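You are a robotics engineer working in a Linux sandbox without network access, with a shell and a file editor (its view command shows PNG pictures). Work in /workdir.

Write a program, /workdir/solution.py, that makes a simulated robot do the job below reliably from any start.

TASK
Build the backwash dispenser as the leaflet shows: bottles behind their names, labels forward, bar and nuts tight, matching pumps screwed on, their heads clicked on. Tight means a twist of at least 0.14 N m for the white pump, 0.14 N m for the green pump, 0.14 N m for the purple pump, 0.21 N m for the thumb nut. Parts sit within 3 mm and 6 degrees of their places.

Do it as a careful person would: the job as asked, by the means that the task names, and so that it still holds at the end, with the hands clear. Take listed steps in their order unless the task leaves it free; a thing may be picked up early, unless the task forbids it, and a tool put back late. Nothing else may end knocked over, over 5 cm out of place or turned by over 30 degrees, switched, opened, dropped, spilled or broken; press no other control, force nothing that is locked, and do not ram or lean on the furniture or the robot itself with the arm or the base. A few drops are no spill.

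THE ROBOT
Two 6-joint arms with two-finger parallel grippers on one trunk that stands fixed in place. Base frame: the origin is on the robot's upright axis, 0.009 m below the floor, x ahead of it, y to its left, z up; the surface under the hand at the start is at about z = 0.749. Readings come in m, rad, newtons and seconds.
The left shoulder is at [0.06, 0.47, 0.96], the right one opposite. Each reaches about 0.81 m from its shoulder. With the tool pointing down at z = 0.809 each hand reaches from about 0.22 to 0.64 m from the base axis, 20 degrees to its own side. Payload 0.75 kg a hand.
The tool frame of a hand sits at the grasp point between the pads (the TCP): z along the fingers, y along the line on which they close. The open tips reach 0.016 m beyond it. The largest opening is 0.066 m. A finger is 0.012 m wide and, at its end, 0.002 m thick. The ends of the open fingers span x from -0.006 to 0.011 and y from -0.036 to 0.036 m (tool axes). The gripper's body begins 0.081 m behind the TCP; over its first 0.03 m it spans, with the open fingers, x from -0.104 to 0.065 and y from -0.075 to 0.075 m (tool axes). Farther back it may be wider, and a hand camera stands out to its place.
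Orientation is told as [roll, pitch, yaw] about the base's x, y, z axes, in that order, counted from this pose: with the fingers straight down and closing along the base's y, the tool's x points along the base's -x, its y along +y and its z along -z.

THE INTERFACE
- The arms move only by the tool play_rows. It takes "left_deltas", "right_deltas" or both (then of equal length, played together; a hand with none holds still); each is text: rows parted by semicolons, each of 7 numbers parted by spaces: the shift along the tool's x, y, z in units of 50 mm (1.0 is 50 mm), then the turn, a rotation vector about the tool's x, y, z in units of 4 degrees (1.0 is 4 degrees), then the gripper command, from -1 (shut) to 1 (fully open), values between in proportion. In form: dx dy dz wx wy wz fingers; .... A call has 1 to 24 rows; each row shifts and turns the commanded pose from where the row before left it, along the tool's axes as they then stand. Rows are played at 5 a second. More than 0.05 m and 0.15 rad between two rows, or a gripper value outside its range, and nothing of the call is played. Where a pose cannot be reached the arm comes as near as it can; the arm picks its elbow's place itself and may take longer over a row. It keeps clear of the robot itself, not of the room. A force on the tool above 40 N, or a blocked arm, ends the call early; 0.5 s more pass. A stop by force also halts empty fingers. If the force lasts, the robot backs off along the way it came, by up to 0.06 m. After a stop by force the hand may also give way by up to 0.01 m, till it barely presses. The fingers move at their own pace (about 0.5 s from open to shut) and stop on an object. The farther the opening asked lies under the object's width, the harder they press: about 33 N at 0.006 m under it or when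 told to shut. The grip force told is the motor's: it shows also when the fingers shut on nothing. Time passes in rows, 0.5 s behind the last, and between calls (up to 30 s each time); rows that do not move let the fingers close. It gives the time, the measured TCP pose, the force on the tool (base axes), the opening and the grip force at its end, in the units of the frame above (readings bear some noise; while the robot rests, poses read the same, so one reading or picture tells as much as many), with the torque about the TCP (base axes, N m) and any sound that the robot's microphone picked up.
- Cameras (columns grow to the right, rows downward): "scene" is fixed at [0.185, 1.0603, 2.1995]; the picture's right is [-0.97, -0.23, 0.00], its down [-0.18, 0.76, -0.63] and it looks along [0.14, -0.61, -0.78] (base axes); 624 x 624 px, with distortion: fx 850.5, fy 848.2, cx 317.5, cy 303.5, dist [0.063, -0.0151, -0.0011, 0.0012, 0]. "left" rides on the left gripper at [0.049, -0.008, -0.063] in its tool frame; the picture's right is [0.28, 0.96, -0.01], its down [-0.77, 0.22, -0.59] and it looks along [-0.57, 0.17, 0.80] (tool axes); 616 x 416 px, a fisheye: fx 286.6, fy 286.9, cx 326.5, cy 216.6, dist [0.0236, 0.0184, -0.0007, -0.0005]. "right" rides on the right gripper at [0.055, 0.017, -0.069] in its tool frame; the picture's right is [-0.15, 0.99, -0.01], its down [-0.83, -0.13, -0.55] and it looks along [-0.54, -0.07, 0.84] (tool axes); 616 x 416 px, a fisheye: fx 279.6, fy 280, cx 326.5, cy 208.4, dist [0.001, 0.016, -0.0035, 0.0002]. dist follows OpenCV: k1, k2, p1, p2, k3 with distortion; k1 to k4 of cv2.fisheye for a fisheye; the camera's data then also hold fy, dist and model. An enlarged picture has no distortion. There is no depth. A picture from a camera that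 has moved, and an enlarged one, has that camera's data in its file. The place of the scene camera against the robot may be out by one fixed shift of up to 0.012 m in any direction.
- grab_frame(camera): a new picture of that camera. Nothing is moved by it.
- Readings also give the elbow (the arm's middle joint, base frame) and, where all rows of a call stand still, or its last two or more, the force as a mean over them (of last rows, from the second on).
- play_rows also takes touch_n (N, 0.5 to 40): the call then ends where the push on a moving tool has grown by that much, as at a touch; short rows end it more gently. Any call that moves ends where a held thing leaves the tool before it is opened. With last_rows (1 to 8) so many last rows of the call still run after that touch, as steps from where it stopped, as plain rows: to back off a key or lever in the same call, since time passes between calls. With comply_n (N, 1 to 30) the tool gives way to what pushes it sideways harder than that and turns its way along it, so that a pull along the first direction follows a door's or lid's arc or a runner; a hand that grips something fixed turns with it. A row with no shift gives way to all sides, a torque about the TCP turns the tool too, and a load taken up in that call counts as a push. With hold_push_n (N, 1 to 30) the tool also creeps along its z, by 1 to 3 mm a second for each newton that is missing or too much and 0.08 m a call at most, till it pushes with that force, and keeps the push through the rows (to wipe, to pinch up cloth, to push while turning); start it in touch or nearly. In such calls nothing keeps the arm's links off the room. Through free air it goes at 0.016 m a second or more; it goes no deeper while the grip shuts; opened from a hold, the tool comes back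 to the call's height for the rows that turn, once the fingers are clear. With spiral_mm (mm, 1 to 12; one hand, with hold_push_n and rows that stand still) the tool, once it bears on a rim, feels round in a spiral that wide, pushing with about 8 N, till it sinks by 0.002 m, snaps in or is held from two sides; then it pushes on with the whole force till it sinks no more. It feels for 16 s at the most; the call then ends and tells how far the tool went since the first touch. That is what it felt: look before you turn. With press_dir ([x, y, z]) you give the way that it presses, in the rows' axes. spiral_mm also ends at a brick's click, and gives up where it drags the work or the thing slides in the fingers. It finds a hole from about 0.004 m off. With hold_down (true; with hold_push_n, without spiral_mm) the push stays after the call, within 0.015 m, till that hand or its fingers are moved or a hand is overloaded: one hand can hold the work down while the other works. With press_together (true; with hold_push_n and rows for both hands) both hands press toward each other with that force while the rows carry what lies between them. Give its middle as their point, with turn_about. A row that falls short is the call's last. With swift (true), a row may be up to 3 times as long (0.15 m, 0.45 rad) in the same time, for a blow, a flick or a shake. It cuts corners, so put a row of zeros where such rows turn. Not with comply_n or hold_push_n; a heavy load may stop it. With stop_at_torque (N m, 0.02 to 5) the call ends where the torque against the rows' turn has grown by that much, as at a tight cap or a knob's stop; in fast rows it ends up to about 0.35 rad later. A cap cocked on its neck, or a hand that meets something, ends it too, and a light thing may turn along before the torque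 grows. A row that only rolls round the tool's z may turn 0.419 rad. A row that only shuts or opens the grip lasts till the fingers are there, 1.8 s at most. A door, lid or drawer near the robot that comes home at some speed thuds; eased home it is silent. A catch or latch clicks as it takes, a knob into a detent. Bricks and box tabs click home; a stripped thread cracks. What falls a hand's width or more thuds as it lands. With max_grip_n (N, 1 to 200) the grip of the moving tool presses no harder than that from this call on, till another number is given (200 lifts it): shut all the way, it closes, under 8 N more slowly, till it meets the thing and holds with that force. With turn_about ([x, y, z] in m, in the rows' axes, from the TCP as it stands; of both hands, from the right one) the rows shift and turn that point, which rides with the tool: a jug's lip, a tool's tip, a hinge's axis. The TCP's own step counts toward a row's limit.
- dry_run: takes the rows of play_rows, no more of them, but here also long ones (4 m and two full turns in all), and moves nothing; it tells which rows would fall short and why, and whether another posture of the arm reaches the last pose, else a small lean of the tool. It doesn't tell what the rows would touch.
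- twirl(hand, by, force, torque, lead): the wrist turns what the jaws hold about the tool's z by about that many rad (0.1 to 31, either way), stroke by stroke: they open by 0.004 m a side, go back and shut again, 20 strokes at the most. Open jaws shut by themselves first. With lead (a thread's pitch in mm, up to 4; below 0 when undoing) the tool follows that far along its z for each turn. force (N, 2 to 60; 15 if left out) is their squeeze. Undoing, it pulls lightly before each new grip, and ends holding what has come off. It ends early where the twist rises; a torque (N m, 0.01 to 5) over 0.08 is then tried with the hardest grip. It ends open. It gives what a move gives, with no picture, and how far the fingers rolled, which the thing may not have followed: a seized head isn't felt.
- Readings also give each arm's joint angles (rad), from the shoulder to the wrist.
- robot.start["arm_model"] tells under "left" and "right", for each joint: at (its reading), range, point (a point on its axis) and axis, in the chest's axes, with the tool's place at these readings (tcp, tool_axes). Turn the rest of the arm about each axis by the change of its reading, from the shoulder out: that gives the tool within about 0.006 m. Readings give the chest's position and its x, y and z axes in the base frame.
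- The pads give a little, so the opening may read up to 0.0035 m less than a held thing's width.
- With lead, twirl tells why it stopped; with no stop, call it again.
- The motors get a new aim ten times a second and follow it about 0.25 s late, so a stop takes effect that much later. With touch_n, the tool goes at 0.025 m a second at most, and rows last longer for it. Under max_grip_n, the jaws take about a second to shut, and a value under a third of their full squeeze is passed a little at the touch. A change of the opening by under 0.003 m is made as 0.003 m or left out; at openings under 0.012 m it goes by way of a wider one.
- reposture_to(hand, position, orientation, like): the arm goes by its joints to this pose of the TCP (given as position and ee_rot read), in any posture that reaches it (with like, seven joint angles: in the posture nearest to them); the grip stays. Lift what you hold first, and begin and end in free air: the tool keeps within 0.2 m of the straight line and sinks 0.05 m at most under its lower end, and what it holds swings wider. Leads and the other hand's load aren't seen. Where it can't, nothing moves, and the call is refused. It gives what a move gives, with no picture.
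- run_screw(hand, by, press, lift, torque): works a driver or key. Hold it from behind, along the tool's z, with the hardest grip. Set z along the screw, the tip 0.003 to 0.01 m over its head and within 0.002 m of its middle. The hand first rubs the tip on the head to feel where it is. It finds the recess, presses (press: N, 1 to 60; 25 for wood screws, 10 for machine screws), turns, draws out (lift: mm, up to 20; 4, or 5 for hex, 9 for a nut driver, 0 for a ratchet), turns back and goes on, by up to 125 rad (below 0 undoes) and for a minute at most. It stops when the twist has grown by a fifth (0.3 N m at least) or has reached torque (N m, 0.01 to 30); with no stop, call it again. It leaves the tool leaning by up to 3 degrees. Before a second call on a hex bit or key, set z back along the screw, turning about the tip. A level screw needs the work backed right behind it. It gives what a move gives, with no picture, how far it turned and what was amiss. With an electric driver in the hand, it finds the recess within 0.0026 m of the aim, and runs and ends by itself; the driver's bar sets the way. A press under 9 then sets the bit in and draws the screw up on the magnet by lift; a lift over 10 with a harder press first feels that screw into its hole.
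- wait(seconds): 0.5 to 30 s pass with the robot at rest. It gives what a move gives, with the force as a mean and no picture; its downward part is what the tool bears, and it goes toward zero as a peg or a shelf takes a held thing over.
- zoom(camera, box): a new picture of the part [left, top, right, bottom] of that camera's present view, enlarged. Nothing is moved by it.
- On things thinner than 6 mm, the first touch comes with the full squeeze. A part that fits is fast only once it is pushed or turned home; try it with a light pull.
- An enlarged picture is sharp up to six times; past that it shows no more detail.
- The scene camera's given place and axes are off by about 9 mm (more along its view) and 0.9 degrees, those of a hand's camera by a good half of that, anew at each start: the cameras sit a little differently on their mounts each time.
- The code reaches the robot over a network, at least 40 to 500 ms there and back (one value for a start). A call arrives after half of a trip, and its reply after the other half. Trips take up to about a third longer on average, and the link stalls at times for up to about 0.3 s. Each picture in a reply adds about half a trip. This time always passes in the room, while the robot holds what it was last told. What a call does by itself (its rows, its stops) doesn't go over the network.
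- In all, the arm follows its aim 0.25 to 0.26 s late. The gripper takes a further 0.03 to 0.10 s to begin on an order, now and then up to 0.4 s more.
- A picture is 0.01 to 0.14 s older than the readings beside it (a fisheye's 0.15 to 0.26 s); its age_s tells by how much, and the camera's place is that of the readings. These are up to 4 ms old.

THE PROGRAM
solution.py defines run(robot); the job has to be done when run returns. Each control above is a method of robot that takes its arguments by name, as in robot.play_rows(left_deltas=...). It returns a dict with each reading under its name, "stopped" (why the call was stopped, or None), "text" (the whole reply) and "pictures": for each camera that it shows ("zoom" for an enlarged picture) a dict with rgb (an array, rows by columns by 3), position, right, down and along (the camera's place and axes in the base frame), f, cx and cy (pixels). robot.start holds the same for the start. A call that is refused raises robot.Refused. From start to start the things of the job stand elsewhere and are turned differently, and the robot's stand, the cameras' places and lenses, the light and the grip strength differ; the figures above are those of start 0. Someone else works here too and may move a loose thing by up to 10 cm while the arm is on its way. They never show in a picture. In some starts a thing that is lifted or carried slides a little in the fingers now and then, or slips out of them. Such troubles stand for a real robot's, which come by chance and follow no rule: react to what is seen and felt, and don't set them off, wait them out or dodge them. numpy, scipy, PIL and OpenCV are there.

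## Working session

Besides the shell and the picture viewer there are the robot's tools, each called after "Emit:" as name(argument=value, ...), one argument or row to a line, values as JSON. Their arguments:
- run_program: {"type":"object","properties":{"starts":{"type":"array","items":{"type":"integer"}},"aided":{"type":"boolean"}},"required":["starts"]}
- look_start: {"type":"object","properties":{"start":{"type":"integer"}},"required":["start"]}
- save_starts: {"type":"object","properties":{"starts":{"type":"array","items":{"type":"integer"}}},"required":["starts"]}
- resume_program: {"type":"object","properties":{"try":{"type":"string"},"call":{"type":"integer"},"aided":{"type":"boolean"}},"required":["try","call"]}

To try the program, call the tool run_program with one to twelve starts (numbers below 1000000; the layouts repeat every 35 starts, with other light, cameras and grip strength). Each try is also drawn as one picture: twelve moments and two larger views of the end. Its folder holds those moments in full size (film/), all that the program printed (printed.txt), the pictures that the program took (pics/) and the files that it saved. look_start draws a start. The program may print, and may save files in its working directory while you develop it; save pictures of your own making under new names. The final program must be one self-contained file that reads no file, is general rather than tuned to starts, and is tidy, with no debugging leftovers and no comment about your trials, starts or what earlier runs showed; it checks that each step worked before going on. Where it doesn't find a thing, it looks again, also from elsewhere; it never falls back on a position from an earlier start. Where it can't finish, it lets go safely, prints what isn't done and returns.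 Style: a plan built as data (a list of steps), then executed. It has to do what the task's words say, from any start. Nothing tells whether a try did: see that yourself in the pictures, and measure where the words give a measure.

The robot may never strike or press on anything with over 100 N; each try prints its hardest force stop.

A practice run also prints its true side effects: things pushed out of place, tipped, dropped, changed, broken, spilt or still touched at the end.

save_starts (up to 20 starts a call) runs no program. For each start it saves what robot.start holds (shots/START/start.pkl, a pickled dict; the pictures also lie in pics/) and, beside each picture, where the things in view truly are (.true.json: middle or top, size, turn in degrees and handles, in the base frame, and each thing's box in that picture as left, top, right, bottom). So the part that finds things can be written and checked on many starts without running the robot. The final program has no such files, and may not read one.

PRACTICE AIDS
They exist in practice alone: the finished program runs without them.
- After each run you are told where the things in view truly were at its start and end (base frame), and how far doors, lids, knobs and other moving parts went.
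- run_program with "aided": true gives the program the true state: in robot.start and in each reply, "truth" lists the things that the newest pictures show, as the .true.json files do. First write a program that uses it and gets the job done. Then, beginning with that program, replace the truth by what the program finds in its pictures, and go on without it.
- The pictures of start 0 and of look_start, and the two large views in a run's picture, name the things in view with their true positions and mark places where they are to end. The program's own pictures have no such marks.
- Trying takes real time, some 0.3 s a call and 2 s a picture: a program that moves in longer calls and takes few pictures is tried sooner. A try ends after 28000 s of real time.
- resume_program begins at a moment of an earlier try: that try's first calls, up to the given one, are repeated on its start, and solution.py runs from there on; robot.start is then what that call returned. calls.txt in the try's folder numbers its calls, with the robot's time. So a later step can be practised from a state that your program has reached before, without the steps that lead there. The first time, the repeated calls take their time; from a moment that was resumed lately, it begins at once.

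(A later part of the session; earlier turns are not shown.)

Emit:
run_program(
  starts=[51,52,53,55,58,59,60,61,62,63,64,65],
  aided=true,
)

```text
start 51: the program ran to its end; ended at 695 s after 525 calls; force stops 0; side effects: none; picture: runs/038_start51/film.png
truly, at the start (base frame, m): dispenser base middle [0.409, -0.109, 0.804], turned 142.0 degrees; white shampoo bottle middle [0.433, 0.118, 0.803], turned -92.0 degrees; green conditioner bottle middle [0.472, 0.239, 0.803], turned -39.0 degrees; purple toner bottle middle [0.407, 0.33, 0.803], turned -131.0 degrees; locking bar middle [0.29, 0.212, 0.76], turned 102.0 degrees; white pump middle [0.605, -0.351, 0.819], turned 24.0 degrees; white pump head middle [0.417, -0.304, 0.755], turned 13.0 degrees; green pump middle [0.616, -0.23, 0.819], turned 125.0 degrees; green pump head middle [0.471, -0.351, 0.755], turned -30.0 degrees; purple pump middle [0.611, -0.29, 0.819], turned 152.0 degrees; purple pump head middle [0.43, -0.452, 0.755], turned -75.0 degrees; thumb nut middle [0.294, -0.313, 0.752], turned -62.0 degrees; thumb nut middle [0.413, -0.517, 0.752], turned -126.0 degrees; bar rest middle [0.288, 0.215, 0.751], turned -98.0 degrees; leaflet middle [0.691, 0.054, 0.881], turned -71.0 degrees; pump stand middle [0.611, -0.29, 0.794], turned -95.0 degrees
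truly, at the end (base frame, m): dispenser base middle [0.369, -0.06, 0.804], turned 145.0 degrees; white shampoo bottle middle [0.429, -0.102, 0.814], turned 146.0 degrees; green conditioner bottle middle [0.369, -0.061, 0.814], turned 145.0 degrees; purple toner bottle middle [0.309, -0.019, 0.814], turned 145.0 degrees; locking bar middle [0.37, -0.06, 0.849], turned 145.0 degrees; white pump middle [0.605, -0.351, 0.819], turned 24.0 degrees; white pump head middle [0.417, -0.304, 0.755], turned 13.0 degrees; green pump middle [0.616, -0.23, 0.819], turned 125.0 degrees; green pump head middle [0.471, -0.351, 0.755], turned -30.0 degrees; purple pump middle [0.611, -0.29, 0.819], turned 152.0 degrees; purple pump head middle [0.43, -0.452, 0.755], turned -75.0 degrees; thumb nut middle [0.52, -0.186, 0.752], turned -1.0 degrees; thumb nut middle [0.413, -0.517, 0.752], turned -126.0 degrees
While trying to lay the locking bar on: the bar slipped out of the fingers.
While trying to screw thumb nut 1 tight: the nut slipped out of the fingers.
Stopped: no grip takes the nut to its seat. Not done: screw thumb nut 1 tight; screw thumb nut 2 tight; screw the white pump tight; screw the green pump tight; screw the purple pump tight; click the white head on; click the green head on; click the purple head on

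start 52: the program ran to its end; ended at 2170 s after 1446 calls; force stops 0; side effects: none; picture: runs/038_start52/film.png
truly, at the start (base frame, m): dispenser base middle [0.587, -0.038, 0.81], turned 80.0 degrees; white shampoo bottle middle [0.577, 0.368, 0.809], turned -76.0 degrees; green conditioner bottle middle [0.65, 0.295, 0.809], turned -112.0 degrees; purple toner bottle middle [0.545, 0.201, 0.809], turned 105.0 degrees; locking bar middle [0.464, 0.236, 0.762], turned -112.0 degrees; white pump middle [0.606, -0.421, 0.826], turned -96.0 degrees; white pump head middle [0.353, -0.162, 0.758], turned -33.0 degrees; green pump middle [0.652, -0.375, 0.826], turned -80.0 degrees; green pump head middle [0.445, -0.405, 0.758], turned -133.0 degrees; purple pump middle [0.698, -0.328, 0.826], turned -167.0 degrees; purple pump head middle [0.367, -0.327, 0.758], turned -83.0 degrees; thumb nut middle [0.412, -0.193, 0.754], turned -105.0 degrees; thumb nut middle [0.407, -0.268, 0.754], turned -76.0 degrees; bar rest middle [0.463, 0.232, 0.753], turned -95.0 degrees
truly, at the end (base frame, m): dispenser base middle [0.378, -0.032, 0.81], turned 89.0 degrees; white shampoo bottle middle [0.376, -0.11, 0.822], turned 89.0 degrees; green conditioner bottle middle [0.378, -0.031, 0.822], turned 88.0 degrees; purple toner bottle middle [0.381, 0.047, 0.822], turned 89.0 degrees; locking bar middle [0.377, -0.032, 0.858], turned -91.0 degrees; white pump middle [0.376, -0.11, 0.844], turned 14.0 degrees; white pump head middle [0.387, -0.111, 0.908], turned 88.0 degrees; green pump middle [0.378, -0.031, 0.844], turned 33.0 degrees; green pump head middle [0.389, -0.032, 0.908], turned 89.0 degrees; purple pump middle [0.381, 0.047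, 0.844], turned -44.0 degrees; purple pump head middle [0.392, 0.047, 0.908], turned 90.0 degrees; thumb nut middle [0.375, -0.177, 0.869], turned -20.0 degrees; thumb nut middle [0.382, 0.114, 0.869], turned -99.0 degrees
While trying to stand the purple bottle behind its name: the purple bottle is not where it was.

start 53: the program ran to its end; ended at 505 s after 380 calls; force stops 0; side effects: none; picture: runs/038_start53/film.png
truly, at the start (base frame, m): dispenser base middle [0.481, -0.073, 0.793], turned 164.0 degrees; white shampoo bottle middle [0.622, 0.25, 0.792], turned -111.0 degrees; green conditioner bottle middle [0.535, 0.328, 0.792], turned -12.0 degrees; purple toner bottle middle [0.492, 0.142, 0.792], turned -70.0 degrees; locking bar middle [0.347, 0.284, 0.751], turned -68.0 degrees; white pump middle [0.569, -0.323, 0.807], turned 78.0 degrees; white pump head middle [0.438, -0.489, 0.747], turned 24.0 degrees; green pump middle [0.597, -0.435, 0.807], turned -126.0 degrees; green pump head middle [0.436, -0.239, 0.747], turned 120.0 degrees; purple pump middle [0.583, -0.379, 0.807], turned 102.0 degrees; purple pump head middle [0.46, -0.419, 0.747], turned -117.0 degrees; thumb nut middle [0.305, -0.234, 0.744], turned 77.0 degrees; thumb nut middle [0.343, -0.278, 0.744], turned -37.0 degrees; pump stand middle [0.583, -0.379, 0.784], turned -76.0 degrees; bar rest middle [0.352, 0.281, 0.743], turned -56.0 degrees
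truly, at the end (base frame, m): dispenser base middle [0.33, -0.014, 0.793], turned 112.0 degrees; white shampoo bottle middle [0.356, -0.079, 0.803], turned 113.0 degrees; green conditioner bottle middle [0.33, -0.015, 0.803], turned 112.0 degrees; purple toner bottle middle [0.428, 0.224, 0.761], turned -177.0 degrees; locking bar middle [0.348, 0.285, 0.751], turned -72.0 degrees; white pump middle [0.569, -0.323, 0.807], turned 78.0 degrees; white pump head middle [0.438, -0.489, 0.747], turned 24.0 degrees; green pump middle [0.597, -0.435, 0.807], turned -126.0 degrees; green pump head middle [0.436, -0.239, 0.747], turned 120.0 degrees; purple pump middle [0.583, -0.379, 0.807], turned 102.0 degrees; purple pump head middle [0.46, -0.419, 0.747], turned -117.0 degrees; thumb nut middle [0.305, -0.234, 0.744], turned 77.0 degrees; thumb nut middle [0.343, -0.278, 0.744], turned -37.0 degrees
While trying to stand the purple bottle behind its name: the purple bottle slipped out of the fingers.
Stopped: the purple bottle is nowhere to be seen. Not done: stand the purple bottle behind its name; lay the locking bar on; screw thumb nut 1 tight; screw thumb nut 2 tight; screw the white pump tight; screw the green pump tight; screw the purple pump tight; click the white head on; click the green head on; click the purple head on

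start 55: the program ran to its end; ended at 674 s after 440 calls; force stops 0; side effects: none; picture: runs/038_start55/film.png
truly, at the start (base frame, m): dispenser base middle [0.438, -0.057, 0.789], turned -4.0 degrees; white shampoo bottle middle [0.578, 0.185, 0.788], turned -70.0 degrees; green conditioner bottle middle [0.703, 0.295, 0.788], turned -124.0 degrees; purple toner bottle middle [0.587, 0.325, 0.788], turned -64.0 degrees; locking bar middle [0.431, 0.297, 0.747], turned -116.0 degrees; white pump middle [0.563, -0.216, 0.804], turned -127.0 degrees; white pump head middle [0.448, -0.271, 0.742], turned 157.0 degrees; green pump middle [0.558, -0.274, 0.804], turned -80.0 degrees; green pump head middle [0.344, -0.353, 0.742], turned 93.0 degrees; purple pump middle [0.553, -0.332, 0.804], turned 174.0 degrees; purple pump head middle [0.379, -0.254, 0.742], turned -68.0 degrees; thumb nut middle [0.342, -0.17, 0.739], turned -103.0 degrees; thumb nut middle [0.499, -0.406, 0.739], turned -115.0 degrees; pump stand middle [0.558, -0.274, 0.78], turned -95.0 degrees; bar rest middle [0.435, 0.297, 0.738], turned -134.0 degrees; leaflet middle [0.735, -0.159, 0.859], turned -95.0 degrees
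truly, at the end (base frame, m): dispenser base middle [0.322, -0.041, 0.789], turned 84.0 degrees; white shampoo bottle middle [0.314, -0.111, 0.799], turned 84.0 degrees; green conditioner bottle middle [0.709, 0.288, 0.788], turned -117.0 degrees; purple toner bottle middle [0.587, 0.325, 0.788], turned -64.0 degrees; locking bar middle [0.431, 0.297, 0.747], turned -116.0 degrees; white pump middle [0.563, -0.216, 0.804], turned -127.0 degrees; white pump head middle [0.448, -0.271, 0.742], turned 157.0 degrees; green pump middle [0.558, -0.274, 0.804], turned -80.0 degrees; green pump head middle [0.344, -0.353, 0.742], turned 93.0 degrees; purple pump middle [0.553, -0.332, 0.804], turned 174.0 degrees; purple pump head middle [0.379, -0.254, 0.742], turned -68.0 degrees; thumb nut middle [0.396, -0.3, 0.739], turned -118.0 degrees; thumb nut middle [0.499, -0.406, 0.739], turned -115.0 degrees
While trying to stand the green bottle behind its name: the green bottle is not where it was.
While trying to stand the green bottle behind its name: the green bottle is not where it was.
While trying to stand the green bottle behind its name: the green bottle is not where it was.
While trying to stand the green bottle behind its name: the green bottle is not where it was.
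While trying to stand the green bottle behind its name: the green bottle is not where it was.
While trying to stand the green bottle behind its name: the green bottle is not where it was.
Stopped: too many tries went wrong. Not done: stand the green bottle behind its name; stand the purple bottle behind its name; lay the locking bar on; screw thumb nut 1 tight; screw thumb nut 2 tight; screw the white pump tight; screw the green pump tight; screw the purple pump tight; click the white head on; click the green head on; click the purple head on

start 58: the program ran to its end; ended at 1695 s after 1237 calls; force stops 0; side effects: none; picture: runs/038_start58/film.png
truly, at the start (base frame, m): dispenser base middle [0.438, -0.034, 0.792], turned 9.0 degrees; white shampoo bottle middle [0.493, 0.347, 0.791], turned -94.0 degrees; green conditioner bottle middle [0.427, 0.078, 0.791], turned -178.0 degrees; purple toner bottle middle [0.586, 0.307, 0.791], turned -137.0 degrees; locking bar middle [0.353, 0.289, 0.75], turned -104.0 degrees; white pump middle [0.452, -0.284, 0.806], turned -18.0 degrees; white pump head middle [0.375, -0.164, 0.745], turned -79.0 degrees; green pump middle [0.459, -0.4, 0.806], turned -160.0 degrees; green pump head middle [0.353, -0.253, 0.745], turned -92.0 degrees; purple pump middle [0.456, -0.342, 0.806], turned 96.0 degrees; purple pump head middle [0.27, -0.325, 0.745], turned -79.0 degrees; thumb nut middle [0.322, -0.191, 0.742], turned -89.0 degrees; thumb nut middle [0.226, -0.225, 0.742], turned -57.0 degrees; pump stand middle [0.456, -0.342, 0.782], turned -86.0 degrees; bar rest middle [0.357, 0.291, 0.741], turned -93.0 degrees
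truly, at the end (base frame, m): dispenser base middle [0.331, -0.02, 0.792], turned -52.0 degrees; white shampoo bottle middle [0.287, 0.035, 0.802], turned -52.0 degrees; green conditioner bottle middle [0.331, -0.02, 0.802], turned -52.0 degrees; purple toner bottle middle [0.374, -0.074, 0.802], turned -52.0 degrees; locking bar middle [0.331, -0.021, 0.835], turned 128.0 degrees; white pump middle [0.287, 0.035, 0.822], turned -3.0 degrees; white pump head middle [0.279, 0.029, 0.879], turned -52.0 degrees; green pump middle [0.331, -0.02, 0.822], turned -129.0 degrees; green pump head middle [0.323, -0.026, 0.879], turned -52.0 degrees; purple pump middle [0.374, -0.074, 0.822], turned 110.0 degrees; purple pump head middle [0.367, -0.08, 0.879], turned -51.0 degrees; thumb nut middle [0.411, -0.121, 0.844], turned 78.0 degrees; thumb nut middle [0.251, 0.082, 0.844], turned -32.0 degrees

start 59: the program ran to its end; ended at 1940 s after 1414 calls; force stops 0; side effects: none; picture: runs/038_start59/film.png
truly, at the start (base frame, m): dispenser base middle [0.545, -0.038, 0.798], turned -108.0 degrees; white shampoo bottle middle [0.4, 0.201, 0.796], turned -99.0 degrees; green conditioner bottle middle [0.41, 0.304, 0.796], turned -90.0 degrees; purple toner bottle middle [0.537, 0.42, 0.796], turned -22.0 degrees; locking bar middle [0.314, 0.313, 0.751], turned -86.0 degrees; white pump middle [0.579, -0.326, 0.813], turned -29.0 degrees; white pump head middle [0.48, -0.296, 0.746], turned -68.0 degrees; green pump middle [0.553, -0.267, 0.813], turned 111.0 degrees; green pump head middle [0.278, -0.309, 0.746], turned -105.0 degrees; purple pump middle [0.605, -0.385, 0.813], turned -112.0 degrees; purple pump head middle [0.468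, -0.385, 0.746], turned -55.0 degrees; thumb nut middle [0.323, -0.194, 0.742], turned -91.0 degrees; thumb nut middle [0.416, -0.159, 0.742], turned -75.0 degrees; bar rest middle [0.314, 0.313, 0.741], turned -91.0 degrees
truly, at the end (base frame, m): dispenser base middle [0.353, -0.03, 0.798], turned -54.0 degrees; white shampoo bottle middle [0.308, 0.033, 0.809], turned -53.0 degrees; green conditioner bottle middle [0.353, -0.03, 0.809], turned -54.0 degrees; purple toner bottle middle [0.399, -0.093, 0.809], turned -54.0 degrees; locking bar middle [0.353, -0.031, 0.845], turned 126.0 degrees; white pump middle [0.308, 0.033, 0.831], turned -39.0 degrees; white pump head middle [0.298, 0.026, 0.894], turned -54.0 degrees; green pump middle [0.353, -0.03, 0.831], turned 81.0 degrees; green pump head middle [0.344, -0.036, 0.894], turned -54.0 degrees; purple pump middle [0.399, -0.093, 0.831], turned -134.0 degrees; purple pump head middle [0.39, -0.1, 0.894], turned -54.0 degrees; thumb nut middle [0.269, 0.086, 0.855], turned -37.0 degrees; thumb nut middle [0.437, -0.146, 0.855], turned 156.0 degrees

start 60: the program ran to its end; ended at 1070 s after 794 calls; force stops 0; side effects: none; picture: runs/038_start60/film.png
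truly, at the start (base frame, m): dispenser base middle [0.503, -0.137, 0.795], turned -31.0 degrees; white shampoo bottle middle [0.604, 0.064, 0.794], turned -137.0 degrees; green conditioner bottle middle [0.675, 0.186, 0.794], turned 114.0 degrees; purple toner bottle middle [0.646, 0.323, 0.794], turned -100.0 degrees; locking bar middle [0.483, 0.145, 0.745], turned 77.0 degrees; white pump middle [0.579, -0.376, 0.812], turned 121.0 degrees; white pump head middle [0.418, -0.29, 0.742], turned -106.0 degrees; green pump middle [0.588, -0.443, 0.812], turned -103.0 degrees; green pump head middle [0.397, -0.422, 0.742], turned -110.0 degrees; purple pump middle [0.57, -0.31, 0.812], turned 54.0 degrees; purple pump head middle [0.386, -0.49, 0.742], turned 111.0 degrees; thumb nut middle [0.473, -0.267, 0.738], turned -74.0 degrees; thumb nut middle [0.33, -0.242, 0.738], turned -83.0 degrees; bar rest middle [0.478, 0.143, 0.736], turned -113.0 degrees; pump stand middle [0.579, -0.376, 0.784], turned -82.0 degrees
truly, at the end (base frame, m): dispenser base middle [0.434, -0.114, 0.795], turned -65.0 degrees; white shampoo bottle middle [0.401, -0.041, 0.807], turned -65.0 degrees; green conditioner bottle middle [0.434, -0.113, 0.807], turned -65.0 degrees; purple toner bottle middle [0.468, -0.186, 0.807], turned -65.0 degrees; locking bar middle [0.547, 0.401, 0.733], turned -180.0 degrees; white pump middle [0.579, -0.376, 0.812], turned 121.0 degrees; white pump head middle [0.474, -0.46, 0.742], turned 7.0 degrees; green pump middle [0.588, -0.443, 0.812], turned -103.0 degrees; green pump head middle [0.397, -0.422, 0.742], turned -110.0 degrees; purple pump middle [0.57, -0.31, 0.812], turned 54.0 degrees; purple pump head middle [0.386, -0.49, 0.742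], turned 111.0 degrees; thumb nut middle [0.474, -0.399, 0.738], turned -141.0 degrees; thumb nut middle [0.424, -0.373, 0.738], turned -105.0 degrees
Stopped: no grip takes the bar to its seat. Not done: lay the locking bar on; screw thumb nut 1 tight; screw thumb nut 2 tight; screw the white pump tight; screw the green pump tight; screw the purple pump tight; click the white head on; click the green head on; click the purple head on

start 61: the program ran to its end; ended at 1424 s after 986 calls; force stops 0; side effects: none; picture: runs/038_start61/film.png
truly, at the start (base frame, m): dispenser base middle [0.456, -0.101, 0.792], turned -91.0 degrees; white shampoo bottle middle [0.379, 0.195, 0.79], turned -25.0 degrees; green conditioner bottle middle [0.413, 0.34, 0.79], turned -83.0 degrees; purple toner bottle middle [0.502, 0.096, 0.79], turned 99.0 degrees; locking bar middle [0.286, 0.188, 0.749], turned 84.0 degrees; white pump middle [0.475, -0.381, 0.806], turned -178.0 degrees; white pump head middle [0.308, -0.349, 0.744], turned -61.0 degrees; green pump middle [0.505, -0.496, 0.806], turned -7.0 degrees; green pump head middle [0.277, -0.463, 0.744], turned -128.0 degrees; purple pump middle [0.49, -0.439, 0.806], turned -130.0 degrees; purple pump head middle [0.375, -0.395, 0.744], turned 127.0 degrees; thumb nut middle [0.262, -0.229, 0.74], turned -63.0 degrees; thumb nut middle [0.359, -0.271, 0.74], turned 109.0 degrees; pump stand middle [0.49, -0.439, 0.782], turned -75.0 degrees; bar rest middle [0.289, 0.189, 0.74], turned -89.0 degrees
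truly, at the end (base frame, m): dispenser base middle [0.404, -0.049, 0.792], turned -130.0 degrees; white shampoo bottle middle [0.45, 0.006, 0.802], turned -130.0 degrees; green conditioner bottle middle [0.405, -0.049, 0.802], turned -130.0 degrees; purple toner bottle middle [0.359, -0.105, 0.802], turned -129.0 degrees; locking bar middle [0.403, -0.049, 0.835], turned -129.0 degrees; white pump middle [0.492, -0.409, 0.849], turned -153.0 degrees; white pump head middle [0.308, -0.349, 0.744], turned -61.0 degrees; green pump middle [0.505, -0.496, 0.806], turned -7.0 degrees; green pump head middle [0.277, -0.463, 0.744], turned -128.0 degrees; purple pump middle [0.488, -0.44, 0.806], turned -135.0 degrees; purple pump head middle [0.375, -0.395, 0.744], turned 127.0 degrees; thumb nut middle [0.488, 0.053, 0.845], turned 95.0 degrees; thumb nut middle [0.32, -0.151, 0.845], turned 106.0 degrees
While trying to screw the white pump tight: the white pump won't go in.
While trying to screw the white pump tight: the white pump didn't stay where it was put.
Stopped: the base is nowhere to be seen. Not done: screw the white pump tight; screw the green pump tight; screw the purple pump tight; click the white head on; click the green head on; click the purple head on

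start 62: the program ran to its end; ended at 2270 s after 1527 calls; force stops 0; side effects: none; picture: runs/038_start62/film.png
truly, at the start (base frame, m): dispenser base middle [0.519, 0.025, 0.796], turned 166.0 degrees; white shampoo bottle middle [0.656, 0.496, 0.794], turned -108.0 degrees; green conditioner bottle middle [0.601, 0.375, 0.794], turned -45.0 degrees; purple toner bottle middle [0.642, 0.275, 0.794], turned 84.0 degrees; locking bar middle [0.511, 0.319, 0.748], turned -82.0 degrees; white pump middle [0.591, -0.297, 0.811], turned 54.0 degrees; white pump head middle [0.498, -0.291, 0.743], turned -11.0 degrees; green pump middle [0.566, -0.357, 0.811], turned 110.0 degrees; green pump head middle [0.314, -0.34, 0.743], turned -149.0 degrees; purple pump middle [0.616, -0.236, 0.811], turned 29.0 degrees; purple pump head middle [0.464, -0.224, 0.743], turned 34.0 degrees; thumb nut middle [0.42, -0.134, 0.739], turned -106.0 degrees; thumb nut middle [0.335, -0.172, 0.739], turned -106.0 degrees; bar rest middle [0.508, 0.321, 0.738], turned -100.0 degrees
truly, at the end (base frame, m): dispenser base middle [0.343, -0.052, 0.796], turned -94.0 degrees; white shampoo bottle middle [0.35, 0.026, 0.807], turned -94.0 degrees; green conditioner bottle middle [0.343, -0.053, 0.807], turned -93.0 degrees; purple toner bottle middle [0.338, -0.131, 0.807], turned -95.0 degrees; locking bar middle [0.344, -0.054, 0.843], turned -94.0 degrees; white pump middle [0.35, 0.026, 0.829], turned 48.0 degrees; white pump head middle [0.338, 0.026, 0.893], turned -94.0 degrees; green pump middle [0.343, -0.053, 0.829], turned 97.0 degrees; green pump head middle [0.331, -0.052, 0.893], turned -94.0 degrees; purple pump middle [0.338, -0.131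, 0.829], turned -14.0 degrees; purple pump head middle [0.326, -0.13, 0.893], turned -94.0 degrees; thumb nut middle [0.332, -0.197, 0.854], turned 95.0 degrees; thumb nut middle [0.354, 0.092, 0.854], turned -31.0 degrees
While trying to click the green head on: the green head is not where it was.

start 63: the program did not end by itself; ended at 116 s after 61 calls; force stops 0; side effects: none; picture: runs/038_start63/film.png
truly, at the start (base frame, m): dispenser base middle [0.468, -0.074, 0.806], turned -3.0 degrees; white shampoo bottle middle [0.52, 0.372, 0.805], turned -75.0 degrees; green conditioner bottle middle [0.572, 0.254, 0.805], turned 68.0 degrees; purple toner bottle middle [0.612, 0.122, 0.805], turned -116.0 degrees; locking bar middle [0.403, 0.145, 0.764], turned 77.0 degrees; white pump middle [0.587, -0.328, 0.821], turned 23.0 degrees; white pump head middle [0.444, -0.193, 0.76], turned -76.0 degrees; green pump middle [0.578, -0.386, 0.821], turned 158.0 degrees; green pump head middle [0.433, -0.408, 0.76], turned -94.0 degrees; purple pump middle [0.596, -0.271, 0.821], turned 60.0 degrees; purple pump head middle [0.319, -0.38, 0.76], turned -101.0 degrees; thumb nut middle [0.494, -0.246, 0.756], turned -70.0 degrees; thumb nut middle [0.293, -0.258, 0.756], turned -95.0 degrees; bar rest middle [0.4, 0.147, 0.755], turned -105.0 degrees; pump stand middle [0.587, -0.328, 0.797], turned -99.0 degrees; leaflet middle [0.775, 0.043, 0.881], turned -96.0 degrees
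truly, at the end (base frame, m): dispenser base middle [0.468, -0.074, 0.806], turned -3.0 degrees; white shampoo bottle middle [0.52, 0.372, 0.805], turned -75.0 degrees; green conditioner bottle middle [0.572, 0.254, 0.805], turned 68.0 degrees; purple toner bottle middle [0.612, 0.122, 0.805], turned -116.0 degrees; locking bar middle [0.403, 0.145, 0.764], turned 77.0 degrees; white pump middle [0.587, -0.328, 0.821], turned 23.0 degrees; white pump head middle [0.444, -0.193, 0.76], turned -76.0 degrees; green pump middle [0.578, -0.386, 0.821], turned 158.0 degrees; green pump head middle [0.433, -0.408, 0.76], turned -94.0 degrees; purple pump middle [0.596, -0.271, 0.821], turned 60.0 degrees; purple pump head middle [0.319, -0.38, 0.76], turned -101.0 degrees; thumb nut middle [0.494, -0.246, 0.756], turned -70.0 degrees; thumb nut middle [0.293, -0.258, 0.756], turned -95.0 degrees

start 64: the program ran to its end; ended at 1922 s after 1457 calls; force stops 0; side effects: none; picture: runs/038_start64/film.png
truly, at the start (base frame, m): dispenser base middle [0.551, -0.061, 0.8], turned 96.0 degrees; white shampoo bottle middle [0.542, 0.258, 0.798], turned -90.0 degrees; green conditioner bottle middle [0.54, 0.389, 0.798], turned 83.0 degrees; purple toner bottle middle [0.448, 0.232, 0.798], turned -137.0 degrees; locking bar middle [0.358, 0.262, 0.751], turned 86.0 degrees; white pump middle [0.603, -0.396, 0.816], turned 44.0 degrees; white pump head middle [0.407, -0.293, 0.747], turned -58.0 degrees; green pump middle [0.581, -0.459, 0.816], turned 161.0 degrees; green pump head middle [0.36, -0.389, 0.747], turned -61.0 degrees; purple pump middle [0.624, -0.334, 0.816], turned -61.0 degrees; purple pump head middle [0.432, -0.426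, 0.747], turned -71.0 degrees; thumb nut middle [0.302, -0.115, 0.743], turned -120.0 degrees; thumb nut middle [0.361, -0.241, 0.743], turned -82.0 degrees; bar rest middle [0.353, 0.262, 0.742], turned -107.0 degrees; pump stand middle [0.603, -0.396, 0.789], turned -109.0 degrees
truly, at the end (base frame, m): dispenser base middle [0.367, 0.014, 0.8], turned 119.0 degrees; white shampoo bottle middle [0.404, -0.056, 0.811], turned 119.0 degrees; green conditioner bottle middle [0.366, 0.013, 0.811], turned 119.0 degrees; purple toner bottle middle [0.329, 0.083, 0.811], turned 118.0 degrees; locking bar middle [0.365, 0.014, 0.848], turned 119.0 degrees; white pump middle [0.404, -0.056, 0.834], turned 25.0 degrees; white pump head middle [0.414, -0.051, 0.898], turned 118.0 degrees; green pump middle [0.366, 0.013, 0.834], turned 157.0 degrees; green pump head middle [0.376, 0.019, 0.898], turned 120.0 degrees; purple pump middle [0.329, 0.083, 0.834], turned -67.0 degrees; purple pump head middle [0.339, 0.089, 0.899], turned 120.0 degrees; thumb nut middle [0.437, -0.114, 0.859], turned 165.0 degrees; thumb nut middle [0.296, 0.142, 0.859], turned 121.0 degrees
solution.py:1486: RuntimeWarning: divide by zero encountered in divide
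  slant = 2 * np.arctan(np.tan(np.angle((head - tail)[:, None] / shift) / 2) * np.exp(-np.abs(shift) / length))
While trying to bring the base within reach: the base didn't follow the pull.
While trying to lay the locking bar on: the base is not where it was.

start 65: the program ran to its end; ended at 2302 s after 1547 calls; force stops 0; side effects: none; picture: runs/038_start65/film.png
truly, at the start (base frame, m): dispenser base middle [0.575, 0.02, 0.808], turned -86.0 degrees; white shampoo bottle middle [0.515, 0.406, 0.807], turned -56.0 degrees; green conditioner bottle middle [0.657, 0.265, 0.807], turned -159.0 degrees; purple toner bottle middle [0.531, 0.279, 0.807], turned -71.0 degrees; locking bar middle [0.419, 0.25, 0.761], turned -91.0 degrees; white pump middle [0.559, -0.213, 0.824], turned -3.0 degrees; white pump head middle [0.412, -0.126, 0.756], turned 20.0 degrees; green pump middle [0.554, -0.343, 0.824], turned 100.0 degrees; green pump head middle [0.355, -0.265, 0.756], turned -135.0 degrees; purple pump middle [0.557, -0.278, 0.824], turned 67.0 degrees; purple pump head middle [0.433, -0.081, 0.756], turned -84.0 degrees; thumb nut middle [0.364, -0.368, 0.753], turned -105.0 degrees; thumb nut middle [0.406, -0.218, 0.753], turned -60.0 degrees; bar rest middle [0.417, 0.255, 0.752], turned -91.0 degrees; pump stand middle [0.557, -0.278, 0.798], turned -93.0 degrees
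truly, at the end (base frame, m): dispenser base middle [0.373, -0.029, 0.808], turned -70.0 degrees; white shampoo bottle middle [0.346, 0.044, 0.819], turned -70.0 degrees; green conditioner bottle middle [0.373, -0.029, 0.819], turned -70.0 degrees; purple toner bottle middle [0.401, -0.103, 0.819], turned -70.0 degrees; locking bar middle [0.373, -0.028, 0.856], turned -69.0 degrees; white pump middle [0.346, 0.044, 0.842], turned -51.0 degrees; white pump head middle [0.335, 0.04, 0.906], turned -71.0 degrees; green pump middle [0.373, -0.029, 0.842], turned 71.0 degrees; green pump head middle [0.363, -0.033, 0.906], turned -70.0 degrees; purple pump middle [0.401, -0.103, 0.842], turned 30.0 degrees; purple pump head middle [0.391, -0.107, 0.906], turned -68.0 degrees; thumb nut middle [0.323, 0.106, 0.867], turned 20.0 degrees; thumb nut middle [0.424, -0.164, 0.867], turned -174.0 degrees
While trying to lay the locking bar on: the bar is not where it was.
```

```bash
cd /workdir && python3 sumlog.py 038; tail -5 runs/038_start63/log.txt; cat runs/038_start63/printed.txt | tail; ls runs/038_start63
```

```text
== 51 525/688  8 screw thumb nut 1 tight cpu44 J12 BAD 8 ['head [-183.4  176.3 -143.2] y-132 t0']
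    387 !! (left hand): the held thing left the tool
    388 EXC the bar slipped out of the fingers
    495 !! heard: thud | (right hand): the held thing left the tool
    496 EXC the nut slipped out of the fingers
    524 EXC Failed no grip takes the nut to its seat
== 52 1446/2170  15 click the purple head on cpu53 J12 ok
    141 MOVED purple toner bottle [ 0. -5. 0.] yaw 6.0 tilt 0 since 134
    157 MOVED purple toner bottle [ 6. -4. 0.] yaw 2.0 tilt 0 since 141
    485 EXC the purple bottle is not where it was
    977 MOVED dispenser base [-5. 0. 0.] yaw -1.0 tilt 0 since 943
    977 MOVED white shampoo bottle [-6. 1. 0.] yaw -3.0 tilt 0 since 943
    977 MOVED locking bar [-5. 0. 0.] yaw -1.0 tilt 0 since 943
    977 MOVED nut [ 375. -177. 869.] 0
== 53 380/503  6 stand the purple bottle behind its na J12 BAD 10 ['bar [ 292.2 -139.   -90.6] y176 t0']
    301 !! (left hand): the held thing left the tool
    302 EXC the purple bottle slipped out of the fingers
    379 EXC in recover Failed the purple bottle is nowhere to be seen
== 55 440/674  5 stand the green bottle behind its nam J12 BAD 11 ['bar [369.  -77.6 -89.9] y160 t0']
    297 MOVED green conditioner bottle [ 2. -5. 2.] yaw 0.0 tilt 4 since 291
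    297,325,353,381,409 EXC the green bottle is not where it was
    325 MOVED green conditioner bottle [ 0. -6. 2.] yaw 0.0 tilt 5 since 321
    353 MOVED green conditioner bottle [ 3. -5. 2.] yaw 0.0 tilt 5 since 349
    355 MOVED green conditioner bottle [-4. 4. -2.] yaw 0.0 tilt 0 since 353
    381 MOVED green conditioner bottle [ 2. -23. 0.] yaw -1.0 tilt 0 since 377
    409 MOVED green conditioner bottle [ 1. -5. 2.] yaw 0.0 tilt 5 since 405
    437 MOVED green conditioner bottle [ 3. -5. 2.] yaw 0.0 tilt 5 since 433
== 58 1237/1695  15 click the purple head on cpu51 J12 BAD 1 ['head [74.  -9.1 -0.7] y1 t0']
== 59 1414/1940  15 click the purple head on cpu50 J12 BAD 1 ['head [-74.7 -11.1   1.9] y0 t5']
    156 MOVED white shampoo bottle [-6. 3. 0.] yaw -1.0 tilt 0 since 112
== 60 794/1069  7 lay the locking bar on cpu47 J12 BAD 9 ['bar [-388.9  297.1 -102.5] y-115 t0']
    792 EXC Failed no grip takes the bar to its seat
== 61 986/1421  10 screw the white pump tight cpu36 J12 BAD 6 ['head [ 305.3  124.9 -142.8] y69 t0']
    893 EXC the white pump won't go in
    897 MOVED dispenser base [ 61. -20. 0.] yaw -28.0 tilt 0 since 893
    897 MOVED white shampoo bottle [ 93. -34. 0.] yaw -28.0 tilt 0 since 893
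    897 MOVED green conditioner bottle [ 62. -20. 0.] yaw -28.0 tilt 0 since 893
    897 MOVED purple toner bottle [31. -6. 0.] yaw -28.0 tilt 0 since 893
    897 MOVED locking bar [ 61. -19. 0.] yaw -27.0 tilt 0 since 893
    897 MOVED nut [488. 53. 845.] 0
    897 MOVED nut [ 320. -151. 845.] 0
    908 EXC in recover the white pump didn't stay where it was put
== 62 1527/2270  15 click the purple head on cpu60 J12 ok
    1331 MOVED green pump head [ 11. -77. 0.] yaw 0.0 tilt 0 since 1326
    1331 EXC the green head is not where it was
== 63 61/114  2 bring the base within reach cpu20 J0 ok
== 64 1457/1922  15 click the purple head on cpu55 J12 BAD 1 ['head [-75.   -9.    0.3] y-1 t0']
    175 !! (right hand): the held thing left the tool
    208 EXC the base didn't follow the pull
    525 EXC the base is not where it was
== 65 1547/2302  15 click the purple head on cpu61 J12 ok
    615 MOVED locking bar [77. 22. 0.] yaw 0.0 tilt 0 since 610
    615 EXC the bar is not where it was
61/114    found white head [ 456.2 -188.2  751.5] y-77.3 t0.0 s0.936
61/114    found green head [ 446.  -405.1  751.8] y-94.4 t0.0 s0.936
61/114    found purple head [ 332.3 -378.7  751.2] y-101.1 t0.0 s0.936
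61/114 STEP 1 find the bottles' labels cpu20
61/114 STEP 2 bring the base within reach cpu20
calls.txt
film
film.png
log.txt
pics
printed.txt
solution.py
```

```bash
cd /workdir && cat lg; free -m; nproc; tail -3 runs/038_start63/calls.txt; dmesg 2>/dev/null | tail -5; cat /sys/fs/cgroup/memory.max /sys/fs/cgroup/memory.events 2>/dev/null; echo; W=200 N=40 ./lg 038 51 470 525
```

```text
#!/bin/bash
# lg run start from to [grep]
awk -F/ -v a=$3 -v b=$4 '$1>=a && $1<=b' /workdir/runs/$1_start$2/log.txt | grep -v 'stops so far[^|]*$' | sed -E 's/ +/ /g; s/\[ /[/g; s/ \]/]/g; s/stops so far[^|]*\| //; s/; the commanded.*//; s/^([0-9]+)\/[0-9]+/\1/' | grep -E "${5:-.}" | cut -c1-${W:-190} | head -${N:-40}
               total        used        free      shared  buff/cache   available
Mem:            3984         334        3675          13         196        3649
Swap:              0           0           0
2
59 114.8 s zoom
60 115.2 s zoom
61 115.5 s zoom

477 fit#55 nut 0.91 [-0.6 0. -1.1 0. 0. -0.] [288.3 -312.7 744.3] y0.0 t0.0 T[294 -313 752] y-62 t0
489 lower m12.0 0.5/21.8 0.5/18.2 1.6/15.7 0.1/15.1 0.3/14.1 0.1/13.0 0.3/11.4 0.9/10.4 0.9/8.9 0.4/5.6 2.2/3.3 1.4/-0.0 F [2.8 1.3 3.6]
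490 grasp w25.0 g33 [288.1 -311.8 763.4] T[295 -312 752] y-61 t0
493 fit#56 nut 0.89 [-0.1 0.3 -0.1 3.5 3.7 0.7] [288.4 -312.2 774.3] y-0.2 t0.2 T[295 -312 782] y-62 t0
495 !! heard: thud | stopped in row 10 (right hand): the held thing left the tool
496 EXC Setback the nut slipped out of the fingers
499 look_for
524 fit#57 base 0.76 [0.2 0.6 -0.3 0. 0. 1.] [364. -61. 745.5] y145.2 t0.0 T[369 -60 804] y145 t0
524 fit#58 nut 0.03 NO [0.3 1.1 0.1 -0. 0. 0.] [288.8 -311.1 774.5] y-0.2 t0.2 T[413 -517 752] y-126 t0
524 fit#59 nut 0.61 [-0.2 -0.2 0.7 0. 0. -0.] [407.1 -516.8 745.2] y-0.0 t0.0 T[413 -517 752] y-126 t0
524 fit#60 white pump 0.67 [0. 0. 0. 0. 0. 0.] [598.7 -352.1 844.3] y0.0 t0.0 T[605 -351 819] y24 t0
524 fit#61 green pump 0.66 [-0.3 -0.2 0.6 0. 0. -0.] [610.1 -231.2 843.8] y-0.0 t0.0 T[616 -230 819] y125 t0
524 fit#62 purple pump 0.69 [0.3 0.2 -0.3 0. 0. 0.] [605.3 -291.2 843.] y0.0 t0.0 T[611 -290 819] y152 t0
524 fit#63 white head 0.85 [-0.1 -0.1 0.2 0. 0. 0.5] [408.9 -294.3 745.4] y12.3 t0.0 T[417 -304 755] y13 t0
524 fit#64 green head 0.79 [-0.1 -0.2 0.3 0. 0. -1.2] [471.1 -341.9 745.6] y-30.7 t0.0 T[471 -351 755] y-30 t0
524 fit#65 purple head 0.68 [0.1 -0.1 0.2 0. 0. -6.3] [434.2 -449.3 745.2] y-75.9 t0.0 T[430 -452 755] y-75 t0
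524 found nut [664.7 -303.7 745.2] y0.0 t0.0 s0.978
524 STEP 8 screw thumb nut 1 tight cpu44
524 EXC Failed no grip takes the nut to its seat
525 J locking bar [-0.8 -0.6 0.5] 0 0
525 J white shampoo bottle [-74.9 -0. -0.1] 1 0
525 J green conditioner bottle [-0.6 0.8 -0.1] 0 0
525 J purple toner bottle [74.3 0.8 -0.1] 0 0
525 J white pump head [-183.4 176.3 -143.2] -132 0
525 J green pump head [-256.3 184. -143.2] -175 0
525 J purple pump head [-281.2 292.7 -143.2] 140 0
525 J thumb nut [-200.5 17. -108.4] -146 180
525 J thumb nut [-305.1 357.2 -108.4] 89 0
525 J white pump [-368.6 105.4 -16.2] -121 0
525 J green pump [-306.8 -2.5 -16.2] -20 0
525 J purple pump [-337.8 50.7 -16.2] 7 0
```

```bash
cd /workdir && W=200 N=14 ./lg 038 55 285 326; echo; W=260 N=50 ./lg 038 61 745 910 'pick|lower|fit|EXC|grasp'
```

```text
286 lower m19.8 1.1/35.3 0.5/29.7 0.4/27.1 0.2/24.6 0.4/22.6 0.2/22.1 1.2/20.2 1.4/19.4 0.4/18.0 0.6/17.0 0.4/15.3 0.5/12.5 0.2/9.2 0.2/6.4 0.5/3.7 0.5/1.7 0.2/1.6 F [3.1 1.6 11.8]
290 fit#21 base 0.75 [-0.6 -0.6 0.5 0. 0. -1.7] [320.2 -42.1 731.7] y83.5 t0.0 T[322 -41 789] y84 t0
291 fit#22 white bottle 0.89 [-0.5 -0.3 0.6 -1.4 7.1 -0.7] [312.5 -111.9 743.7] y83.8 t0.5 T[314 -111 799] y84 t0
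291 seated white bottle True [0.3 0.1 0.7 -2.4 7.6 6.1]
291 STEP 5 stand the green bottle behind its name cpu34
291 pick green bottle left lean 0.7 cost 2.7 r 0.67->0.57 to [320.2 -42.1 743.] y83.5 t0.0
297 MOVED green conditioner bottle [2. -5. 2.] yaw 0.0 tilt 4 since 291
297 fit#23 green bottle 0.31 NO [3.9 -6.3 -0.1 0. 0. -24.2] [706.7 286.6 731.6] y-125.4 t0.0 T[705 290 790] y-124 t4
297 EXC Setback the green bottle is not where it was
297 look_for
321 fit#24 base 0.69 [1.7 0.7 -0.3 0. 0. 1.8] [321.9 -41.3 731.4] y83.6 t0.0 T[322 -41 789] y84 t0
321 fit#25 bar 0.84 [0. 0.1 0.1 0. 0. 1.1] [430.8 295.7 744.1] y63.4 t0.0 T[431 297 747] y-116 t0
321 fit#26 nut 0.71 [0.3 -0.1 -1. 0. 0. 0.] [395.5 -300. 732.1] y-15.5 t0.0 T[396 -300 739] y-118 t0
321 fit#27 nut 0.73 [-0. -0. -0.1 0. 0. -0.] [498.5 -405.9 732.3] y-0.0 t0.0 T[499 -406 739] y-115 t0

761 lower m6.3 1.4/18.0 0.9/15.5 0.4/12.9 0.9/9.4 0.6/9.8 0.2/10.5 1.5/11.0 0.5/9.3 0.6/7.9 0.6/7.9 0.2/8.0 0.2/7.2 1.2/7.1 1.2/7.1 0.6/6.6 1.0/5.3 0.4/5.0 2.1/4.9 1.1/4.6 0.3/4.7 0.3/4.6 F [5. 9.9 7.1]
763 fit#78 white pump 0.74 [0. -0.1 0. 5.1 -1.5 -1.4] [354.5 36.5 867.1] y144.5 t0.9 T[356 37 844] y-33 t1
777 lower m6.3 2.1/25.0 1.0/18.7 2.0/15.8 0.9/12.4 1.0/9.0 0.6/6.7 0.4/6.7 0.7/5.7 1.0/4.7 1.0/4.7 1.2/4.5 1.0/4.5 0.7/4.4 1.1/4.3 F [4. 9.7 9.7]
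779 fit#79 white pump 0.75 [0. 0.3 0.2 1.7 -1. 0.3] [354.9 37.2 860.9] y145.6 t1.5 T[356 37 838] y-31 t1
795 lower m6.3 1.9/21.6 0.4/18.6 1.3/13.4 0.6/10.7 0.9/10.7 1.0/10.4 0.8/8.3 0.5/8.4 0.3/7.7 0.1/6.6 0.7/5.6 1.1/5.1 1.0/5.1 1.5/5.3 1.4/5.3 0.9/5.3 F [7. 10.8 7.]
797 fit#80 white pump 0.73 [0.1 -0.1 0.1 2.1 -1.7 0.8] [355.5 36.4 863.3] y144.6 t0.7 T[357 36 840] y-33 t1
815 lower m6.3 1.7/24.5 1.3/18.9 0.2/14.5 0.3/12.2 0.6/10.0 1.1/9.4 0.4/9.2 0.3/9.2 0.9/9.1 0.9/8.4 0.6/7.6 0.8/7.1 0.9/5.6 0.2/5.2 1.3/5.3 1.7/5.1 1.3/5.1 0.6/5.1 F [5.7 10.6 7.6]
817 fit#81 white pump 0.74 [-0.1 0.1 -0.1 4.5 -1.7 -0.6] [353.8 37.4 863.2] y145.2 t1.6 T[355 37 840] y-32 t2
833 lower m6.3 1.1/23.0 1.4/19.3 1.1/14.2 1.4/13.6 0.5/11.5 0.5/10.3 0.7/9.2 0.3/9.7 0.3/9.2 0.6/8.6 0.4/8.2 0.1/6.7 0.6/5.7 0.9/5.3 1.3/5.3 2.0/5.5 F [5.2 8.2 10.4]
835 fit#82 white pump 0.75 [0. 0.1 -0.1 2.5 -0.7 -0.6] [354.6 36.6 877.9] y144.9 t2.1 T[357 37 855] y-32 t3
850 lower m6.3 0.9/25.3 0.2/19.8 0.4/13.6 0.7/11.7 0.5/9.7 0.5/9.7 1.0/8.0 0.2/7.6 0.2/6.1 0.2/5.6 0.4/5.0 1.5/4.8 1.6/4.7 1.6/4.7 0.8/4.7 F [6.4 11.6 8.1]
852 fit#83 white pump 0.72 [0.1 -0.2 0.1 -0.2 -1.7 2.6] [353.8 37.6 862.3] y145.1 t1.6 T[355 37 839] y-32 t1
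873 lower m6.3 1.3/22.2 0.7/17.9 0.6/15.6 0.9/11.0 0.4/10.0 1.1/7.2 1.1/8.9 0.9/8.9 0.4/8.6 0.1/8.6 1.0/8.3 0.9/8.3 0.3/8.0 0.8/6.7 0.9/5.9 0.6/4.9 1.2/4.8 1.6/4.8 1.0/4.8 1.1/4.8 1.0/4.5 F [4.7 10.2 9.3]
875 fit#84 white pump 0.75 [0.2 0.6 0.1 44.3 -23. 2.1] [353.5 36.8 860.3] y144.8 t3.3 T[356 38 837] y-33 t4
891 lower m6.3 3.1/18.0 0.6/14.5 1.7/11.3 0.8/9.7 0.4/9.6 0.2/9.5 0.8/6.7 1.2/6.7 0.2/6.5 0.1/6.5 0.5/6.5 0.3/5.4 1.1/5.4 0.9/5.3 0.5/5.4 0.4/5.5 F [7.6 11.9 8.6]
893 fit#85 white pump 0.77 [-0. 0.1 -0.1 3.8 -3.5 2.9] [356.2 37.9 865.7] y145.4 t2.3 T[357 37 843] y-33 t2
893 EXC Setback the white pump won't go in
897 fit#86 white pump 0.22 NO [0. 1.1 1.2 28.9 10.3 10.7] [468.7 -381.8 932.5] y0.3 t2.0 T[481 -404 912] y-168 t42
897 fit#87 white pump 0.23 NO [-0.5 2.1 -0.1 184.1 56.7 58.] [468.1 -380.8 931.3] y3.3 t11.2 T[481 -404 912] y-168 t42
897 fit#88 white pump 0.22 NO [-0.6 0.7 -6.3 458.7 13.8 -114.6] [468.1 -382.2 925.1] y-6.4 t26.5 T[481 -404 912] y-168 t42
904 lower m0.0 1.5/23.7 0.8/15.8 0.5/10.5 0.3/7.4 0.5/7.2 F [-1.4 -1. 10.9]
908 fit#89 white pump 0.25 NO [-0.5 -2.5 -0.4 0. 0. 0.] [470.2 -385.1 829.7] y-0.6 t0.0 T[492 -409 849] y-153 t101
908 EXC in recover Setback the white pump didn't stay where it was put
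```

```bash
cd /workdir && W=220 N=14 ./lg 038 61 700 760 'pick|lower|fit|EXC|grasp'; grep -E "seated white bottle" runs/038_start61/log.txt; cd runs/038_start61; python3 ../../mont.py /workdir/v/a.jpg 2 840 f074.jpg f076.jpg f075.jpg f078.jpg; cat ../../mont.py
```

```text
707 lower m12.0 1.0/21.7 0.7/18.2 0.7/16.2 0.3/15.3 0.4/13.9 1.2/12.4 1.0/11.5 0.6/11.0 0.6/10.2 0.6/7.7 0.6/5.0 0.8/3.4 0.1/-0.3 F [2.9 1.3 3.7]
708 grasp w29.6 g29 [470.2 -381.4 848.3] T[474 -381 806] y-178 t0
713 fit#72 white pump 0.66 [-0.6 0.1 -0.4 17.7 -2.2 -7.6] [469.9 -382.9 926.3] y-0.4 t1.0 T[475 -382 903] y-178 t0
717 fit#73 white bottle 0.75 [-1.1 -0.5 0.4 -0. -0. 0.2] [356.5 38.9 745.6] y-102.2 t0.7 T[358 41 802] y-102 t0
718 fit#74 white pump 0.71 [0.2 0.1 0.1 11.5 -3.8 -2.5] [289.7 -3.7 967.8] y145.2 t0.9 T[292 -4 945] y-32 t1
725 fit#75 white bottle 0.54 [-0.2 -0. 0.2 -0. 0. 2.7] [356.3 38.8 745.8] y-102.1 t0.7 T[358 41 802] y-102 t0
726 fit#76 white pump 0.74 [-0.3 0.1 -0.7 2.6 2.4 -5.] [354.8 39.5 883.8] y145.1 t0.7 T[356 39 860] y-32 t1
738 lower m6.3 0.4/24.7 0.1/17.9 0.6/14.2 0.1/12.0 0.0/9.4 0.4/8.2 0.4/6.6 0.3/5.5 0.5/4.9 1.1/4.9 1.3/4.8 1.2/4.5 F [4.8 7.5 10.7]
740 fit#77 white pump 0.74 [0.2 0.1 0.4 -0.1 1.5 -2.1] [354.4 37.3 864.1] y145.0 t1.8 T[356 37 841] y-32 t2
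230/351   seated white bottle True [ 0.6 -1.4  0.8 -9.8 -8.   2.4]
import sys,cv2,numpy as np
def mont(files,out,cols=3,w=None):
    ims=[cv2.imread(f) if isinstance(f,str) else f for f in files]
    if w: ims=[cv2.resize(i,(w,int(i.shape[0]*w/i.shape[1])),interpolation=cv2.INTER_AREA) for i in ims]
    H=max(i.shape[0] for i in ims);W=max(i.shape[1] for i in ims)
    rows=(len(ims)+cols-1)//cols
    M=np.zeros((rows*H,cols*W,3),np.uint8)
    for k,i in enumerate(ims):
        y,x=(k//cols)*H,(k%cols)*W
        M[y:y+i.shape[0],x:x+i.shape[1]]=i
        if isinstance(files[k],str):
            cv2.putText(M,'/'.join(files[k].split('/')[-3:]).replace('/pics','')[-34:],(x+4,y+14),0,0.45,(0,255,255),1)
    cv2.imwrite(out,M)
if __name__=='__main__':
    out,cols,w=sys.argv[1],int(sys.argv[2]),int(sys.argv[3])
    mont(sys.argv[4:],out,cols,w or None)
```

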